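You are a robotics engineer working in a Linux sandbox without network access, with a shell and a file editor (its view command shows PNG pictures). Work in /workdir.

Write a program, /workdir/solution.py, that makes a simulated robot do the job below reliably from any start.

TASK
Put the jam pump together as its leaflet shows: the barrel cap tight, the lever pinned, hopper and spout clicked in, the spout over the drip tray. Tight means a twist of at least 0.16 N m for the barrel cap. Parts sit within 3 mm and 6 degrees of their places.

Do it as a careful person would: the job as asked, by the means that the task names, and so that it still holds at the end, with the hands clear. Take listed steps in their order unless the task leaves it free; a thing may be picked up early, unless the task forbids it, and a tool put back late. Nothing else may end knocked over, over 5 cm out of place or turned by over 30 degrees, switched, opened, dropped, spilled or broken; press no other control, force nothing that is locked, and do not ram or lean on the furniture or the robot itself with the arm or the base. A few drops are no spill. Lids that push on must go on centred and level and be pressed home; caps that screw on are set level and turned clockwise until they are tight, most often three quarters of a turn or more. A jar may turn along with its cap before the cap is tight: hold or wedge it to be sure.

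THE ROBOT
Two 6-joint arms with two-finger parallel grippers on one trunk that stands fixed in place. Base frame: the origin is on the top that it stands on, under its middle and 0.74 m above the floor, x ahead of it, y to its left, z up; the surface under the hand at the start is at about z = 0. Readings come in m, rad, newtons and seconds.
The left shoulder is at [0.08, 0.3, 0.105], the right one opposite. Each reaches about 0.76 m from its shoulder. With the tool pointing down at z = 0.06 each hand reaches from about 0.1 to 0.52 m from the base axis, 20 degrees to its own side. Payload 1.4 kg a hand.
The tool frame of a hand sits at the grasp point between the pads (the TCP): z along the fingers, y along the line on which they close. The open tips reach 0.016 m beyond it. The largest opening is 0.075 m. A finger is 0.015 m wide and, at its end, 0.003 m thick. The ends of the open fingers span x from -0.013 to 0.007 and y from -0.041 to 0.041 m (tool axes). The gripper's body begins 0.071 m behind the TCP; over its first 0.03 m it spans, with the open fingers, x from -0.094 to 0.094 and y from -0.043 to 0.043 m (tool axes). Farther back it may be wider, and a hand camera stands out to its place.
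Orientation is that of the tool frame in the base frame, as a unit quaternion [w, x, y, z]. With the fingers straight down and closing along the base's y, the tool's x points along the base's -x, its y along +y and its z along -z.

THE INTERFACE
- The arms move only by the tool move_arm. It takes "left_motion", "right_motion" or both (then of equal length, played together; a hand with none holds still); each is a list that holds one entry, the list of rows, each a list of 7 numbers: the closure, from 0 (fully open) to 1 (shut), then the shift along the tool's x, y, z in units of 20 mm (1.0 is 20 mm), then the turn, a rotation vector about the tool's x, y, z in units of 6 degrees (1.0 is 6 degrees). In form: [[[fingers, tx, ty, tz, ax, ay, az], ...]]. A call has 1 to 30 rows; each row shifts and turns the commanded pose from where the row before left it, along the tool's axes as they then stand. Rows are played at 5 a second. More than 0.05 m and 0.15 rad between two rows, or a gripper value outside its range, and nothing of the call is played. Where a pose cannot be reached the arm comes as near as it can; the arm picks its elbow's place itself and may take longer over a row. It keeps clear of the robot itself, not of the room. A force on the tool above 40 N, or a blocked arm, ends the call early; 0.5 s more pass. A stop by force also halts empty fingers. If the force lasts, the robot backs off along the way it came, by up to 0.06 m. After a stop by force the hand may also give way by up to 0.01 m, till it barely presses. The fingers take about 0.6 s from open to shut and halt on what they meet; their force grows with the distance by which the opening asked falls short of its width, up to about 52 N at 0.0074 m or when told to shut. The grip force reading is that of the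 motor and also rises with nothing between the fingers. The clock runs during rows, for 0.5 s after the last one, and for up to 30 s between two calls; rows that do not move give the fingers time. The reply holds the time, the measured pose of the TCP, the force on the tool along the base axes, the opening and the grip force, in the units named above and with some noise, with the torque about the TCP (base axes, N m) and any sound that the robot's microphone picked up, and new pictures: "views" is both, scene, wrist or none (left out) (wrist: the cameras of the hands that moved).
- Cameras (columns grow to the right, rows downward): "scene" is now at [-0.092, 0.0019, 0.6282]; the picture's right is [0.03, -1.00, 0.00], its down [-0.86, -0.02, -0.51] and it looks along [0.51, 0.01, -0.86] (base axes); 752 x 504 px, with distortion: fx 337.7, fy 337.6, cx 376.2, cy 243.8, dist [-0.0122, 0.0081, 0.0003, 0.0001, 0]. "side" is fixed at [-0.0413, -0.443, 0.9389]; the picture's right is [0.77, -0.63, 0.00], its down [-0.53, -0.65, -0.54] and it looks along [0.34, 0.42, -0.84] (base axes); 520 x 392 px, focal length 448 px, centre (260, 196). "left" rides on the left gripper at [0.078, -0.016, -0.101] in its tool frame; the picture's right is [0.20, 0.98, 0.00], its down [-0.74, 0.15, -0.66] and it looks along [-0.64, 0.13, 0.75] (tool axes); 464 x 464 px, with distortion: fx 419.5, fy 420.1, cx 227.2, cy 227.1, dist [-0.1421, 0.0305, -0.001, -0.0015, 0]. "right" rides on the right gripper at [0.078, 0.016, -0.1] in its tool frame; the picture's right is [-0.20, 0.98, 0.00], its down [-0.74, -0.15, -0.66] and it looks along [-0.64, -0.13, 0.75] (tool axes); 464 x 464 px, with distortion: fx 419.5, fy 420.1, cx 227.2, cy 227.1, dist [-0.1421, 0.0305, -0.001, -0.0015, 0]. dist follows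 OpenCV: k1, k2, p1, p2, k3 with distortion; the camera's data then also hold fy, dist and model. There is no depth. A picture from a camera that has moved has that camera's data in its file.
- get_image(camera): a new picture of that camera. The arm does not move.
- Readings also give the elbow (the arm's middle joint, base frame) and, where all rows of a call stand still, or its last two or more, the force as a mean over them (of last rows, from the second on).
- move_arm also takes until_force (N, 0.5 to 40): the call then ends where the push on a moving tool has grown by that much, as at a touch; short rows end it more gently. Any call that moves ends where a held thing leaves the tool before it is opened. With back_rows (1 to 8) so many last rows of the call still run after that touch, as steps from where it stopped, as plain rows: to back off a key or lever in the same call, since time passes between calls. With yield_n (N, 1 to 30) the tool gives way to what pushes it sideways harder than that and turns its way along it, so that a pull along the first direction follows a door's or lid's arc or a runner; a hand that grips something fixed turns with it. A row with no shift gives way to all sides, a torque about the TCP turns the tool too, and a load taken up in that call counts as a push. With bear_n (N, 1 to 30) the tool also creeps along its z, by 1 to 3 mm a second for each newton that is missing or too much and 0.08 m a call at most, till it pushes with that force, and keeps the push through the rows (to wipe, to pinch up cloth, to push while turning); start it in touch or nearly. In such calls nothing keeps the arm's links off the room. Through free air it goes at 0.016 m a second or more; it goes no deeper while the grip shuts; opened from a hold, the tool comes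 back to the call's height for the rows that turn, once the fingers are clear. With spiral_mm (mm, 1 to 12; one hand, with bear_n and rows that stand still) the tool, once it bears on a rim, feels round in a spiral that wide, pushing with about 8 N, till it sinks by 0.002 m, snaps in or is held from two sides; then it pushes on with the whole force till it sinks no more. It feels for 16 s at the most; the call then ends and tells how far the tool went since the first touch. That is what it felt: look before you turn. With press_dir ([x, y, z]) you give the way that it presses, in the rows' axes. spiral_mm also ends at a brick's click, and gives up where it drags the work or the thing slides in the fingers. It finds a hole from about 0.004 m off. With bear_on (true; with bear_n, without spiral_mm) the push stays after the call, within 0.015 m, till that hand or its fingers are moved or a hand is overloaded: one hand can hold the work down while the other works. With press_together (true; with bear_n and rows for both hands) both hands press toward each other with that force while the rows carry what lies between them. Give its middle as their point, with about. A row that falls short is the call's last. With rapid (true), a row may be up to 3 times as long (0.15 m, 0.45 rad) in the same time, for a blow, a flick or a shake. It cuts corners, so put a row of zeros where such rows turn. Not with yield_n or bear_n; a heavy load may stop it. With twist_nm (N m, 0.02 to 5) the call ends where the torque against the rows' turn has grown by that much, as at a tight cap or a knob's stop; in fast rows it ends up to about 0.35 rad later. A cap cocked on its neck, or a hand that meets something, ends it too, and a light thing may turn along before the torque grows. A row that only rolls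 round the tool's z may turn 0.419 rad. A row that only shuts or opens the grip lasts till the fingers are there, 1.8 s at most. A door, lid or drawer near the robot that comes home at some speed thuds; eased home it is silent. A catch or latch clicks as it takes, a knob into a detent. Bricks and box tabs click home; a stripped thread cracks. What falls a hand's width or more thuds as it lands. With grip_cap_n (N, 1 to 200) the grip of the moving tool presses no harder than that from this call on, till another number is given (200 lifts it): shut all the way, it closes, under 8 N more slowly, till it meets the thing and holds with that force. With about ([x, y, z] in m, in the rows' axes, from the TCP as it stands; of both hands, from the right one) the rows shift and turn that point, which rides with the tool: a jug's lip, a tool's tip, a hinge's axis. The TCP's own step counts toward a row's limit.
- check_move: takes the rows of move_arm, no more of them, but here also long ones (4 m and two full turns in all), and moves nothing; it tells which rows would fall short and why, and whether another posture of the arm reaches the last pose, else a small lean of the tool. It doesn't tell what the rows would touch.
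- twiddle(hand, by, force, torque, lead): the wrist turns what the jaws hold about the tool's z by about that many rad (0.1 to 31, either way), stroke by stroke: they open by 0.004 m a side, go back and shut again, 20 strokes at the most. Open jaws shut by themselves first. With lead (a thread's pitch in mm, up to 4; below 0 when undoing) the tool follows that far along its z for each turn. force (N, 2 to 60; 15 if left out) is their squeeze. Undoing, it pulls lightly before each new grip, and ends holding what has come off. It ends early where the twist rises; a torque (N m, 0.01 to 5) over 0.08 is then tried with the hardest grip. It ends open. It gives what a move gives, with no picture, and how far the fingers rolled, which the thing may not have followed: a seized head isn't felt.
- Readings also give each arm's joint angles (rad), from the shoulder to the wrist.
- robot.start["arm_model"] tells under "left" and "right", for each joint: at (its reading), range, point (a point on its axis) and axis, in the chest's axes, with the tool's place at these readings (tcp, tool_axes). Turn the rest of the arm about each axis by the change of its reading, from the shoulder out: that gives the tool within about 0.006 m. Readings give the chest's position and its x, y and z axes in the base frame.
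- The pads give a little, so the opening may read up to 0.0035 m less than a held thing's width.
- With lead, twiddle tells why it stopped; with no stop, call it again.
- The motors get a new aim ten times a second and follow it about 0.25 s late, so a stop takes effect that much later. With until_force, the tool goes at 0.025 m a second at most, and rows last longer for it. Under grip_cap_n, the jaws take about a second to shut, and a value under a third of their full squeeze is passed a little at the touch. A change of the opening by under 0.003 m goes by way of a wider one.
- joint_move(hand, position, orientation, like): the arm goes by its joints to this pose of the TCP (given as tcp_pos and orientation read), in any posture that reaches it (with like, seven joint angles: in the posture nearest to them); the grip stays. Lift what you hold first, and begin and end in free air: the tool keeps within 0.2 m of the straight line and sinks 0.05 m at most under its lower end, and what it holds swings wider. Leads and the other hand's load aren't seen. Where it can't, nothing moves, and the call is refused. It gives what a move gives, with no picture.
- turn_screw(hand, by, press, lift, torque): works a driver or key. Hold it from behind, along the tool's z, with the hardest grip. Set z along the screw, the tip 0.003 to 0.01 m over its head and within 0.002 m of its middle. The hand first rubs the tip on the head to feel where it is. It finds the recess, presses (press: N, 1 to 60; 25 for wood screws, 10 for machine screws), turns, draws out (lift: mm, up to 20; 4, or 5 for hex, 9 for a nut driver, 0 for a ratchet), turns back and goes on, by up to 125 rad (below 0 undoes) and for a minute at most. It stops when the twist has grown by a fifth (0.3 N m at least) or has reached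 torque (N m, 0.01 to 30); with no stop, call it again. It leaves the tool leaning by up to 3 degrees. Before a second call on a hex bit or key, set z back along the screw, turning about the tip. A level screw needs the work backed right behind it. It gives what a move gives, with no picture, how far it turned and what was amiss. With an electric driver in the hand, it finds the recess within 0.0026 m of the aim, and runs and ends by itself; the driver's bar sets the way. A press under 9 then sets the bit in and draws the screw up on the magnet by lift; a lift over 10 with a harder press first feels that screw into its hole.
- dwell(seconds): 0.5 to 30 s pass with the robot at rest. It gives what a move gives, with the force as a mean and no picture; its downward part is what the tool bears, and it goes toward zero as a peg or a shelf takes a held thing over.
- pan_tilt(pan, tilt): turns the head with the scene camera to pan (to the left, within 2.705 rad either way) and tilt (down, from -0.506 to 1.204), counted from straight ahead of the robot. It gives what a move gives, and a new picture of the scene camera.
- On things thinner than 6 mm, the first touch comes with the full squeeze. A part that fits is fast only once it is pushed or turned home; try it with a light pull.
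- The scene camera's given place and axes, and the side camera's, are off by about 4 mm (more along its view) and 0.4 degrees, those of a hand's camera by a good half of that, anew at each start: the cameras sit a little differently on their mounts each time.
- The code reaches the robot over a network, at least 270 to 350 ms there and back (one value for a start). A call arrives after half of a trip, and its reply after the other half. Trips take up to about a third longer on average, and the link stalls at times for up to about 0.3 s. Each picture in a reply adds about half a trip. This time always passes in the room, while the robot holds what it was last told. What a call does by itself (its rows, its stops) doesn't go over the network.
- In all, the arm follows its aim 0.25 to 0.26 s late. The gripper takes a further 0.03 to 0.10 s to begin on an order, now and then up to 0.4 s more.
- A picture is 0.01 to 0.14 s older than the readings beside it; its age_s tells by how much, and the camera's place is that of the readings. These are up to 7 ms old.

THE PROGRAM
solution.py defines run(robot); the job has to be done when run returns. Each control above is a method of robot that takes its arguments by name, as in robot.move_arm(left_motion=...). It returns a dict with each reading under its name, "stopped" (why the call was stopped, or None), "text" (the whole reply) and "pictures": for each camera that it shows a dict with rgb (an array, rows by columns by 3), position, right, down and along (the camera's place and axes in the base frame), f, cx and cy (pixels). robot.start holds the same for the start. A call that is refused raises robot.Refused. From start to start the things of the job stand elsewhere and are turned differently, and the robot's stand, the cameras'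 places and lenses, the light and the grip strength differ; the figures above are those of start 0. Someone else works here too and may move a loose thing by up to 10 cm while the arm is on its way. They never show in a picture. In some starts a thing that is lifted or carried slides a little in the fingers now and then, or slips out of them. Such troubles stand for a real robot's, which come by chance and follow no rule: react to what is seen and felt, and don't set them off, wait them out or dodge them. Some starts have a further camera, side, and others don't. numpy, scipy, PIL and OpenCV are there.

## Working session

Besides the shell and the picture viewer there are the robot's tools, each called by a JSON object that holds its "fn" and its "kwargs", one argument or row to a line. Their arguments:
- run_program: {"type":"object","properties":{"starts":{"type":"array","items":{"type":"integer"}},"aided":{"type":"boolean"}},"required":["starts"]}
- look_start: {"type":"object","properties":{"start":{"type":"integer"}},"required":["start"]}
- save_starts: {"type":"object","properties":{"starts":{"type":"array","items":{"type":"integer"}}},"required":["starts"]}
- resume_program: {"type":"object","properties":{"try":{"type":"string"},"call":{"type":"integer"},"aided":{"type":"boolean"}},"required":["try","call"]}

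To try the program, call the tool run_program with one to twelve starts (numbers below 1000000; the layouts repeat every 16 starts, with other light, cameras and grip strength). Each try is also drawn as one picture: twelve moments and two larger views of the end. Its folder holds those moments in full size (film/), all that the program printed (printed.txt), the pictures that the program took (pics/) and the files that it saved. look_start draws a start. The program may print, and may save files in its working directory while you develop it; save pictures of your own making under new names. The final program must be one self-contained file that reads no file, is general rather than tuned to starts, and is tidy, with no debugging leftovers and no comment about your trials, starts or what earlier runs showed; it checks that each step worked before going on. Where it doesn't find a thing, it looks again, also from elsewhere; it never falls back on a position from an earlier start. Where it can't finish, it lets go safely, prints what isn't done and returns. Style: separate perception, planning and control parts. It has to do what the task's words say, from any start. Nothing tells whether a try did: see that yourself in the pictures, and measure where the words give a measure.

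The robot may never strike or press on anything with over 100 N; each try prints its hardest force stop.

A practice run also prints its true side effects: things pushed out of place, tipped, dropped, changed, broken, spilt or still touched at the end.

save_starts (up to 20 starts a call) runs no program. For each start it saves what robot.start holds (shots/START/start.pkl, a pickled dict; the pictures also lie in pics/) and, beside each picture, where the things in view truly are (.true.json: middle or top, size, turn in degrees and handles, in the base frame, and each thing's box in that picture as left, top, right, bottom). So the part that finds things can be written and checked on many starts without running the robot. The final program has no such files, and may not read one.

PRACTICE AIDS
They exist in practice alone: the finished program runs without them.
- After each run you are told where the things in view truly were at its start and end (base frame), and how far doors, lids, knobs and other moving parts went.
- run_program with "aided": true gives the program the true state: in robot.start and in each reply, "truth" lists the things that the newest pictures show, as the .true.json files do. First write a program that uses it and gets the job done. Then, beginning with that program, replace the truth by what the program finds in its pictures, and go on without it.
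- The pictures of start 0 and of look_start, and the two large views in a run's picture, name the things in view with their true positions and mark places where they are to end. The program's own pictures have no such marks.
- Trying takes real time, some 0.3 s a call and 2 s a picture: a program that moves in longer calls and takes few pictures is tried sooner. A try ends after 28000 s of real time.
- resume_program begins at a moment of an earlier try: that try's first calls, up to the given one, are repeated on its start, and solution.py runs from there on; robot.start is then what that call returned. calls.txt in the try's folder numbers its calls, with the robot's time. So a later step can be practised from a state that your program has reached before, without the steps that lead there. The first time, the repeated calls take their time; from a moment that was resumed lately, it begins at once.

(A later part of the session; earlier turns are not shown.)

```bash
cd /workdir; awk '/STEP tray/{p=1} p' runs/024_start132/log.txt | grep -v "misses [^t]\|fit . [^t]\|route\|settle" | cut -c1-200 | head -120
```

```text
  48 STEP tray
  49    misses tray False sup 0.89 n 344 sur 1.5
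  49   MOVE tray 0.96 left ('-91/0', array([25.6,  0. , 21. ])) False  0.3s
  54      fit l tray OK  sup 0.84 n 310 sur 2.1 d [ 0.5  1.4 -3.3] [ 0.1 -0.1 -0.3] vs truth [-0.6 -0.7 -0.8]
  56      fit l tray OK  sup 0.83 n 298 sur 1.5 d [-0.2 -0.2  0.9] [0.  0.1 0.2] vs truth [-0.5 -0.9 -0.8]
  59     shut w 2.4 F 24.3 True
  61      fit l tray OK  sup 0.83 n 211 sur 1.2 d [0.9 0.3 0.4] [ 0.4 -0.8  0.1] vs truth [ 0.1 -0.9 -0.2]
  64      fit l tray OK  sup 0.89 n 211 sur 1.4 d [ 0.7 -0.6  1.3] [ 0.1 -0.6 -0.2] vs truth [ 0.6 -1.  -1.2]
  65    TEXT stopped in row 5 (left hand): the held thing left the tool; the commanded pose is now the measured one
  65 TROUBLE the tray slipped out of the left hand
  66   LOSE tray {'name': 'drip tray', 'centre': [0.298, 0.034, 0.02], 'size': [0.096, 0.052, 0.017], 'yaw': -90.0, 'tilt': 0, 'foot_top_z': [0.011, 0.028]}
  71    sight tray 0.91 no  far err 175 tilt 0/0 yaw 173
  71   scan scene camera missing ['tray'] 3.1s
  72   scan scene camera missing ['tray'] 2.1s
  73   scan scene camera missing ['tray'] 0.4s
  73   focus [274.9 206.9   8.2]
  76    sight tray 1.03 no  close err 183 tilt 0/0 yaw -0
  76   scan left camera missing ['tray'] 1.5s
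  76   focus [287.1 216.3   8.2]
  80    sight tray 0.86 no  close err 181 tilt 0/0 yaw 0
  80   scan right camera missing ['tray'] 1.7s
  80   focus [484.1  40.4   8. ]
  84   scan left camera missing ['tray'] 0.2s
  84   focus [ 384.1 -134.6    8. ]
  88   scan right camera missing ['tray'] 0.4s
  88   focus [159.1 190.4   8. ]
  90   scan right camera missing ['tray'] 3.9s
  90   focus [559.1  40.4   8. ]
  94   scan left camera missing ['tray'] 0.9s
  94   focus [59.1 -9.6  8. ]
  97   scan right camera missing ['tray'] 0.6s
  97   focus [ 34.1 615.4   8. ]
 101   scan left camera missing ['tray'] 0.9s
 101   focus [559.1 -34.6   8. ]
 105   scan right camera missing ['tray'] 0.3s
 105   focus [559.1 115.4   8. ]
 108   scan left camera missing ['tray'] 0.8s
 111      fit r tray OK  sup 0.79 n 336 sur 0.5 d [1.1 0.6 0. ] [ 0.2 -1.4  0.2] vs truth [-0.5 -0.4 -0.4]
 111    seating tray 0.10 slant 0.71 [-1.1  1.7  0.7] vs truth [ 0.2 -0.3 -1.7]
 111   INSPECT tray True [-1.1  1.7  0.7] TRUE off [1.3 0.9 0.8] tilt 0 yaw 0
 111   MOVE tray 0.83 right ('90/35', array([25.6,  7.8, 22.1])) False  0.2s
 115      fit r tray OK  sup 0.81 n 276 sur 1.0 d [-0.4 -0.8  0.8] [-0.6  0.9 -0.2] vs truth [ 0.1 -0.5 -1.3]
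 119      fit r tray OK  sup 0.69 n 318 sur 2.0 d [-1.5  0.4  0.3] [ 0.1 -0.1  0.1] vs truth [-0.2 -0.2 -1. ]
 122     shut w 5.5 F 22.4 False
 123 TROUBLE the tray is not where it was
 123   LOSE tray {'name': 'drip tray', 'centre': [0.297, 0.034, 0.02], 'size': [0.096, 0.052, 0.017], 'yaw': -89.0, 'tilt': 0, 'foot_top_z': [0.011, 0.028]}
 128    sight tray 0.93 no  far err 174 tilt 0/0 yaw 173
 128   scan scene camera missing ['tray'] 2.4s
 129   scan scene camera missing ['tray'] 1.5s
 130   scan scene camera missing ['tray'] 0.4s
 130   focus [275.6 205.9   8.2]
 132   scan left camera missing ['tray'] 3.4s
 132   focus [484.1  40.4   8. ]
 134   scan left camera missing ['tray'] 0.7s
 134   focus [ 384.1 -134.6    8. ]
 139   scan right camera missing ['tray'] 1.0s
 139   focus [159.1 190.4   8. ]
 142    sight tray 0.80 no  close err 170 tilt 0/0 yaw -1
 142   scan right camera missing ['tray'] 3.1s
 142   focus [287.2 202.8   8.2]
 144    sight tray 0.87 no  close err 178 tilt 0/0 yaw -1
 144   scan right camera missing ['tray'] 2.1s
 144   focus [280.2 210.4   8.3]
 146   scan right camera missing ['tray'] 2.6s
 146   focus [559.1  -9.6   8. ]
 150   scan right camera missing ['tray'] 0.3s
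 150   focus [559.1  90.4   8. ]
 154   scan left camera missing ['tray'] 0.7s
 154   focus [59.1 -9.6  8. ]
 157   scan right camera missing ['tray'] 0.9s
 157   focus [ 34.1 615.4   8. ]
 160   scan left camera missing ['tray'] 0.9s
 163      fit r tray OK  sup 0.76 n 344 sur 0.8 d [-2.   0.7  0.5] [-0.8  1.6 -0. ] vs truth [-1.8 -0.  -0.3]
 163    seating tray -0.03 slant 0.65 [2.  2.1 6.3] vs truth [ 0.9 -0.3  1.5]
 165      fit r tray BAD sup 0.56 n 293 sur 1.5 d [ 0.8  0.7 -1.5] [ 0.8 -0.   1. ] vs truth [ 0.9 -0.3  1.5]
 165    seating tray 0.21 slant 0.71 [0.5 1.  0.8] vs truth [-0.3  0.1 -0. ]
 165   INSPECT tray True [0.5 1.  0.8] TRUE off [0.3 0.9 0.8] tilt 0 yaw 1
 165   MOVE tray 1.09 right ('91/35', array([25.6,  7.8, 22.1])) False  0.1s
 170      fit r tray OK  sup 0.81 n 280 sur 0.9 d [-0.1 -0.  -1. ] [-0.9  0.2  0.2] vs truth [-0.4  0.1 -0.5]
 173      fit r tray OK  sup 0.74 n 326 sur 1.1 d [ 0.1  0.3 -0.2] [ 0.1 -0.3 -0.1] vs truth [-0.   0.  -0.7]
 176     shut w 5.0 F 24.3 False
 177 TROUBLE the tray is not where it was
 177   LOSE tray {'name': 'drip tray', 'centre': [0.297, 0.034, 0.02], 'size': [0.096, 0.052, 0.017], 'yaw': -90.0, 'tilt': 0, 'foot_top_z': [0.011, 0.028]}
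 182    sight tray 0.91 no  far err 179 tilt 0/0 yaw 173
 182   scan scene camera missing ['tray'] 1.5s
 183   scan scene camera missing ['tray'] 1.1s
 184   scan scene camera missing ['tray'] 0.4s
 184   focus [276.9 211.9   8.2]
 188    sight tray 0.87 no  close err 181 tilt 0/0 yaw 180
 188   scan right camera missing ['tray'] 1.2s
 188   focus [280.4 213.4   8.3]
 192   scan left camera missing ['tray'] 1.9s
 192   focus [484.1  40.4   8. ]
 194   scan left camera missing ['tray'] 0.3s
 194   focus [ 384.1 -134.6    8. ]
 197   scan right camera missing ['tray'] 0.6s
 197   focus [559.1  40.4   8. ]
 200   scan left camera missing ['tray'] 0.9s
 200   focus [134.1 165.4   8. ]
 204   scan right camera missing ['tray'] 1.5s
 204   focus [559.1 -34.6   8. ]
 206   scan right camera missing ['tray'] 0.3s
 206   focus [  9.1 590.4   8. ]
 209   scan left camera missing ['tray'] 0.8s
 209   focus [559.1 115.4   8. ]
 211   scan left camera missing ['tray'] 0.5s
 211   focus [  34.1 -484.6    8. ]
 215   scan right camera missing ['tray'] 0.2s
 220      fit r tray OK  sup 0.62 n 340 sur 0.8 d [-0.5  1.5 -0.5] [0.8 2.  0.5] vs truth [-0.6  0.3 -0.7]
 220    seating tray 0.05 slant 0.71 [-0.5  1.3  1.4] vs truth [-0.5  0.3 -0.9]
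 224      fit l tray OK  sup 0.89 n 344 sur 0.8 d [-0.  -0.5 -0.3] [-0.3 -1.  -0.6] vs truth [-0.8  0.2 -1. ]
 224    seating tray 0.23 slant 0.72 [-0.6  0.6  0.7] vs truth [-0.8 -0.4 -1.1]
 224   INSPECT tray True [-0.6  0.6  0.7] TRUE off [0.3 0.9 0.8] tilt 0 yaw 0
 224   MOVE tray 0.95 left ('-90/36', array([25.6, -7.8, 22.1])) False  0.1s
 228      fit l tray OK  sup 0.89 n 280 sur 0.4 d [ 0.3  0.5 -0.2] [ 0.2 -0.1 -0. ] vs truth [-0.5 -0.1 -1.2]
 230      fit l tray OK  sup 0.82 n 327 sur 0.6 d [ 0.3 -0.4  0. ] [ 0.  -0.1  0.1] vs truth [-0.5 -0.1 -1.3]
 233     shut w 5.3 F 23.4 False
 234 TROUBLE the tray is not where it was
 234   LOSE tray {'name': 'drip tray', 'centre': [0.297, 0.034, 0.02], 'size': [0.096, 0.052, 0.017], 'yaw': -90.0, 'tilt': 0, 'foot_top_z': [0.011, 0.028]}
 238    sight tray 0.98 no  far err 181 tilt 0/0 yaw 1
```

```bash
cd /workdir && ./py dev/sum.py 024 | cut -c1-260 | head -90
```

```text
== 024_start128

 42 tray: 1.10l . True [-0.1 0.7 0.6] T [-0.8 0.5 0.8] tilt 0 yaw 180 
 86 ball: 0.64l True [-24. 0. 0.] T [-1.5 0.3 0. ] tilt 61 
 114 cage: 1.40l . True [0.5 1.6 1.9] T [-1.5 0.3 0.5] tilt 0 
 154 piston: 1.58r . True [0.1 0.1 0.3] T [0.2 0.4 0. ] tilt 0 
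 204 cap: 1.52r . . True [-6.7 0.7 0.3] T [-0.8 0.5 0. ] tilt 0 
 327 lever: 1.39r/rest . 1.28r . . False [2.3 2. 1.4] T [-1. 1.1 0.1] tilt 0 yaw -1 [398 the lever is not home] 1.50r . . True [2.2 1.8 1.2] T [-1. 1.1 0.1] tilt 0 yaw 0 
 421 pin: 0.90r . True [-1.1 0.4 0.7] T [-0.6 1.8 -0. ] tilt 92 yaw 96 
 478 spout: 0.62r/rest . {509 heard: pop} 1.44l {529 heard: pop} . True [-1. 1. 2.8] T [-1.6 -1. 1.6] tilt 0 yaw 2 
 563 hopper: 1.59l . True [0.1 0.4 0.1] T [-0.5 0.2 0. ] tilt 0 
 601 lid: 1.56l . True [-0.4 1. 0.2] T [-1.6 -0.7 0.7] tilt 0 
 641 END  [
== 024_start129

 47 tray: 1.11r [52 the tray is not where it was] <52 lose tray [0.104, -0.113, 0.009] 0> 0.49l . True [-0.5 1. 0.5] T [ 0.3 -0.4 0.8] tilt 0 yaw 0 
 100 ball: 0.77l True [-24. 0. 0.] T [-0.5 0.4 0. ] tilt 25 
 133 cage: 1.44l . True [0.6 1.7 1.5] T [-0.6 -0.6 0.5] tilt 0 
 172 piston: 1.58r . True [-0.5 0.3 0.2] T [0.3 0.2 0. ] tilt 0 
 220 cap: 1.60r . True [-6.2 0.4 0.4] T [-0.7 0.3 0. ] tilt 0 
 347 lever: 1.41r/rest . 1.33r . . True [0.9 0.4 0.6] T [-1. -0.2 0.1] tilt 0 yaw 0 
 426 pin: 0.86r . True [-0. 1.1 0.8] T [-0.6 1.3 -0. ] tilt 92 yaw 104 
 469 spout: 0.76l . True [-1. 0.2 0.7] T [-1.3 -0.4 1.6] tilt 0 yaw 0 
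 504 hopper: 1.59l . . True [0.1 0.2 0.1] T [-0.5 0.4 0. ] tilt 0 
 562 lid: 1.58l . True [-0.2 0.4 0.2] T [-0.6 -0.6 0.7] tilt 0 
 604 END  [
== 024_start131

 42 tray: 0.45l . True [-1.1 0.4 1.5] T [-1.1 0.3 0.8] tilt 0 yaw -180 
 84 ball: 0.71l True [-24. 0. 0.] T [-0.5 -0. 0. ] tilt 25 
 113 cage: 1.44l . True [0.5 1.4 1.7] T [-0.5 -0. 0.5] tilt 0 
 154 piston: 1.59l . True [-0.1 0.2 0.2] T [-1. -0.2 0. ] tilt 0 
 196 cap: 1.59r . True [-6.4 0.2 0.6] T [-1. 0.8 0. ] tilt 0 
 331 lever: 1.24l . . True [0.7 0.9 0.5] T [-2.3 0.6 0.1] tilt 0 yaw 0 
 390 pin: 0.93r . True [1. 1.1 3.6] T [-0.8 0.8 -0. ] tilt 92 yaw 97 
 446 spout: 0.48l/rest . 0.54l {487 heard: pop} . True [-0.7 0.2 0.5] T [-1.9 -0.3 1.6] tilt 0 yaw 0 
 511 hopper: 1.58l . . . True [-0.4 0.2 0.2] T [-0.5 -0. 0. ] tilt 0 
 583 lid: 1.58l . True [-0.4 0.3 0.2] T [ 0.5 -0.1 0.7] tilt 0 
 625 END  [
== 024_start132

 48 tray: 0.96l {65 stopped in row 5 (left hand): the held thing left } [65 the tray slipped out of the left hand] <66 lose tray [0.298, 0.034, 0.02] 0> True [-1.1 1.7 0.7] T [1.3 0.9 0.8] tilt 0 yaw 0 0.83r [123 the tray is not where it was] <123 lose tray [0
 528 END  ['tray', 'ball', 'cage', 'piston', 'cap', 'lever', 'pin', 'spout', 'hopper', 'l
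== 024_start133

 52 tray: 1.09l . True [0.2 0.8 0.7] T [1.4 0.4 0.8] tilt 0 yaw 0 
 94 ball: 0.57r True [-24. 0. 0.] T [0.1 0.9 0. ] tilt 16 
 122 cage: 1.45l . True [-0.3 0.6 1.9] T [ 0.2 -0.1 0.5] tilt 0 
 160 piston: 1.57r . True [-0.2 0.1 0.3] T [-0.1 0.3 0. ] tilt 0 
 205 cap: 1.60r . True [-6.1 0.4 0.5] T [-0.1 0.3 0. ] tilt 0 
 331 lever: 1.30r/rest . 1.49r . . True [0.7 0.5 0.7] T [-1.2 -1.1 0.1] tilt 0 yaw 1 
 415 pin: 0.73r . True [0.5 1.9 1.6] T [-0.1 0.9 -0. ] tilt 92 yaw 96 
 466 spout: 0.40l/rest . 0.80l/rest {514 heard: pop} . 0.75r {559 heard: pop} . True [-0.8 0.1 0.4] T [-1.3 0.4 1.6] tilt 0 yaw -1 
 583 hopper: 1.51r . True [-0.1 0.1 0.1] T [ 0.2 -0.1 0. ] tilt 0 
 622 lid: 1.47r . True [-0.3 0.3 0.2] T [ 0.2 -0.1 0.7] tilt 0 
 661 END  [
== 024_start134

 43 tray: 1.11l . True [0.2 0.3 1. ] T [ 1.6 -0.2 0.8] tilt 0 yaw 0 
 88 ball: 0.63r True [-24. 0. 0.] T [ 0.3 -2. 0. ] tilt 36 
 121 cage: 1.45r . True [0.3 1.7 1.8] T [ 0.4 -1. 0.5] tilt 0 
 161 piston: 1.60r . True [0.4 0.3 0.3] T [ 0.6 -0.7 0. ] tilt 0 
 207 cap: 1.61r . True [-6.3 0.3 0.3] T [-1.4 -0.4 0. ] tilt 0 
 325 lever: 1.56r/rest . 1.45r . . True [0.2 0.5 0.9] T [-2.5 -0.1 0.1] tilt 0 yaw 0 
 399 pin: 0.82r . . . True [-0.3 0.7 0.6] T [-1.2 0.3 -0. ] tilt 92 yaw 96 
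 480 spout: 1.37l . True [-1.3 0.7 1.6] T [-1.6 0.3 1.6] tilt 0 yaw 0 
 515 hopper: 1.57r . True [-0.5 1.1 0.3] T [-0.5 -0.9 0. ] tilt 0 
 560 lid: 1.10l . True [-0.6 1. 0.4] T [ 0.3 -2. 0.7] tilt 0 
 602 END  [
== 024_start135

 69 tray: 1.11r . True [0.3 0.9 1.1] T [1.3 0.9 0.8] tilt 0 yaw -180 
 111 ball: 0.71l True [-24. 0. 0.] T [ 0.7 -0.3 0. ] tilt 121 
 143 cage: 0.82l . True [1.1 1.6 1.5] T [-0.3 -1.3 0.5] tilt 0 
 177 piston: 1.57l . True [-0.3 0.1 0.1] T [-0.3 0.1 0. ] tilt 0 
 227 cap: 1.48l . True [-6.1 0.5 0.6] T [-0.3 0.1 0. ] tilt 0 
 361 lever: 1.43r . . True [-0.4 0.9 0.6] T [-0.6 -0.9 0.1] tilt 0 yaw 0 
 420 pin: 0.89r . True [-0.1 0.3 0.7] T [-0.7 1.1 -0. ] tilt 92 yaw 104 
 468 spout: 0.39l/rest . 1.50l {519 heard: pop} . True [-0.7 0.4 0.4] T [-1.6 -0.2 1.6] tilt 0 yaw -1 
 547 hopper: 1.58l . True [0.1 0.3 0.2] T [-0.3 -0.3 0. ] tilt 0 
 585 lid: 1.16l/rest . 1.58l . True [-0.1 0.6 0.1] T [ 0.7 -0.3 0.7] tilt 0 
 654 END  [
== 024_start136

 45 tray: 0.96r . True [-0.1 1.1 0.5] T [1.8 1.1 0.8] tilt 0 yaw 180 
 90 ball: 0.78r True [-24. 0. 0.] T [-0.5 -1.1 0. ] tilt 110 
 117 cage: <118 lose spout [0.243, 0.027, 0.008] 90> 1.44r . True [0.6 1.4 1.6] T [ 0.5 -1.2 0.5] tilt 0 
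 159 piston: 1.59r . True [0.4 0.2 0.2] T [-0.1 -0.1 0. ] tilt 0 
 205 cap: 1.55r . True [-5.8 0.3 0.5] T [-0.1 -0.1 0. ] tilt 0 
 328 lever: 0.43r/rest . 0.91r . . True [0.1 0.4 0.6] T [-0.4 -0.3 0.1] tilt 0 yaw 0 
```

```bash
cd /workdir && ./py dev/sum.py 024 | cut -c1-330 | tail -n +91 | grep -v "^$" | grep "==\|\[[0-9]* \|<\|False\|PINCH\|pinch\|meet\|{" | grep -v "^ [0-9]* [a-z]*: [0-9.]*[lr] \.* *True" ; sed -n 1,62p src/22_parts.py
```

```text
 458 spout: 0.77l/pinch 0.66r/meet 0.69r . True [-0.5 0.2 0.7] T [-1.1 0. 1.6] tilt 0 yaw -1 
== 024_start137
 116 cage: 0.91l/rest . 1.45l . True [0.3 1.6 1.7] T [ 0.2 -0.4 0.5] tilt 0 
 224 cap: 1.60r {237 stopped in row 5 (right hand): the held thing left} [237 the cap slipped out of the right hand] <238 lose cap [0.339, -0.141, 0.009] 0> 1.60r . True [-6.6 0.4 0.3] T [-0.7 0.3 0. ] tilt 0 
== 024_start139
 477 spout: 0.57l [491 the spout slipped out of the left hand] <492 lose spout [0.192, -0.087, 0.008] 90> 0.49r/pinch 0.49l/meet 0.37l/rest . . . . . . . . . . . {708 heard: pop} {711 heard: pop} 0.56l/rest {731 heard: pop} . 0.70r {768 heard: pop} . False [-1.8 1.7 12.6] T [-0.4 4.3 1.6] tilt 0 yaw -12 [798 the spout is not hom
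== 024_start141
 80 tray: 1.26l/rest [85 the tray is not where it was] <85 lose tray [-0.095, 0.26, 0.009] 0> 1.26l/rest . 1.14r . True [-0. 0.3 0.3] T [ 0.3 -0.5 0.8] tilt 0 yaw 0 
 553 spout: <554 lose spout [-0.045, 0.483, 0.021] 0> 1.51l . True [-1.2 0.7 0.4] T [-1.7 0.3 1.6] tilt 0 yaw 0 
== 024_start142
# ======================================================================================
# The pump's parts. Each frame lies on the table under its part; the base's x points to its back.
# ======================================================================================

NECK, BARREL, SOCKET, HINGE, TRAY_BAY = (54.3, 52.3), (5.3, -52.1), (-9.9, 14.2), (80.7, -52.1), (-63.3, 13.1)
DECK_HEIGHT, HINGE_HEIGHT = 59.7, 149.0


def base_shape():
    s = Shape(2.5, "red")
    s.slab(-98, 98, -98, 98, 0.7, 10.7, 4)
    s.colour = None
    s.slab(-24.7, 91.3, -87.9, 87.9, 10.7, DECK_HEIGHT, 1.5)
    s.rectangle(-94.1, -32.5, -38.8, 65, 16.7, trim=1)
    s.rectangle(-92.1, -34.5, -36.8, 63, 16.7, trim=1)
    s.spacing, deck = 2.0, DECK_HEIGHT
    s.drum(*NECK, 27, deck, 76.8, rims=[(27, 76.8), (27, deck)])
    s.drum(*NECK, 22.9, 76.8, 92.3, rims=[(22.9, 92.3), (17.6, 91.6)])
    s.drum(*BARREL, 19.2, deck, 110, rims=[(18, 111.9), (15.2, 111.9), (19.2, deck)])
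    s.drum(*SOCKET, 13, deck, 74.6, rims=[(12.8, 74.6), (8.7, 74.6), (13, deck)])
    front, back, right, left, floor, top = 68.9, 96.0, -65.8, -38.3, 140.0, 165.1
    s.box(front, back, right, left, deck, floor)
    s.line((front, right, floor), (front, left, floor))
    s.line((front, right, deck), (front, left, deck))
    for y, inward in ((right, 1), (left, -1)):
        s.box(front, back, *sorted((y, y + 7.2 * inward)), floor, top)
        s.line((front, y, deck), (front, y, top))
        s.line((back, y, deck), (back, y, top))
        s.line((front, y + 7.2 * inward, floor), (front, y + 7.2 * inward, top - 3))
        s.line((front, y, top), (back, y, top))
        s.line((front, y + 4.8 * inward, top), (back, y + 4.8 * inward, top))
        s.line((front, y, deck), (back - 5, y, deck))
        s.circle((HINGE[0], y, HINGE_HEIGHT), 4.3, EY)
    return s


def tray_shape():
    s = Shape(2.0, "grey")
    s.rounded_rectangle(26.2, 48.2, 6.7, 17)
    s.rounded_rectangle(25.0, 47.0, 5.5, 17)
    s.rounded_rectangle(25.4, 47.5, 6.7, 0)
    s.box(-25.2, 25.2, -47.2, 47.2, 0, 16.5)
    return s


def ball_shape():
    s = Shape(colour="red")
    s.sphere((0, 0, 8), 7.8)
    return s


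def cage_shape():
    s = Shape(1.2, "blue")
    s.drum(0, 0, 17.4, 0, 6.5, rims=[(17.4, 6.5), (17.4, 1.5)])
    s.drum(0, 0, 5.9, 6.5, 29, rims=[(5.4, 30)])
    return s


def piston_shape():
    s = Shape(1.2, "grey")
    s.drum(0, 0, 12.9, 1, 14.7, rims=[(12.9, 14.7), (12.8, 1.1), (13, 6.1), (13, 8.4)])
    s.colour = None
```

```bash
cd /workdir && ls && wc -l src/*.py
```

```text
build.sh
dev
lib.py
mk.sh
pics
py
runs
shots
solution.py
src
src_014
src_019
src_020
src_022
src_023
src_024
start0
tmp
tools.py
    17 src/00_header.py
   190 src/10_geometry.py
   177 src/20_shapes.py
   176 src/22_parts.py
    90 src/24_body.py
   199 src/30_edges.py
   154 src/32_belief.py
   173 src/34_tracking.py
   402 src/36_finding.py
   191 src/40_room.py
   170 src/42_steps.py
   341 src/44_planner.py
   266 src/50_arms.py
   643 src/60_job.py
  3189 total
```

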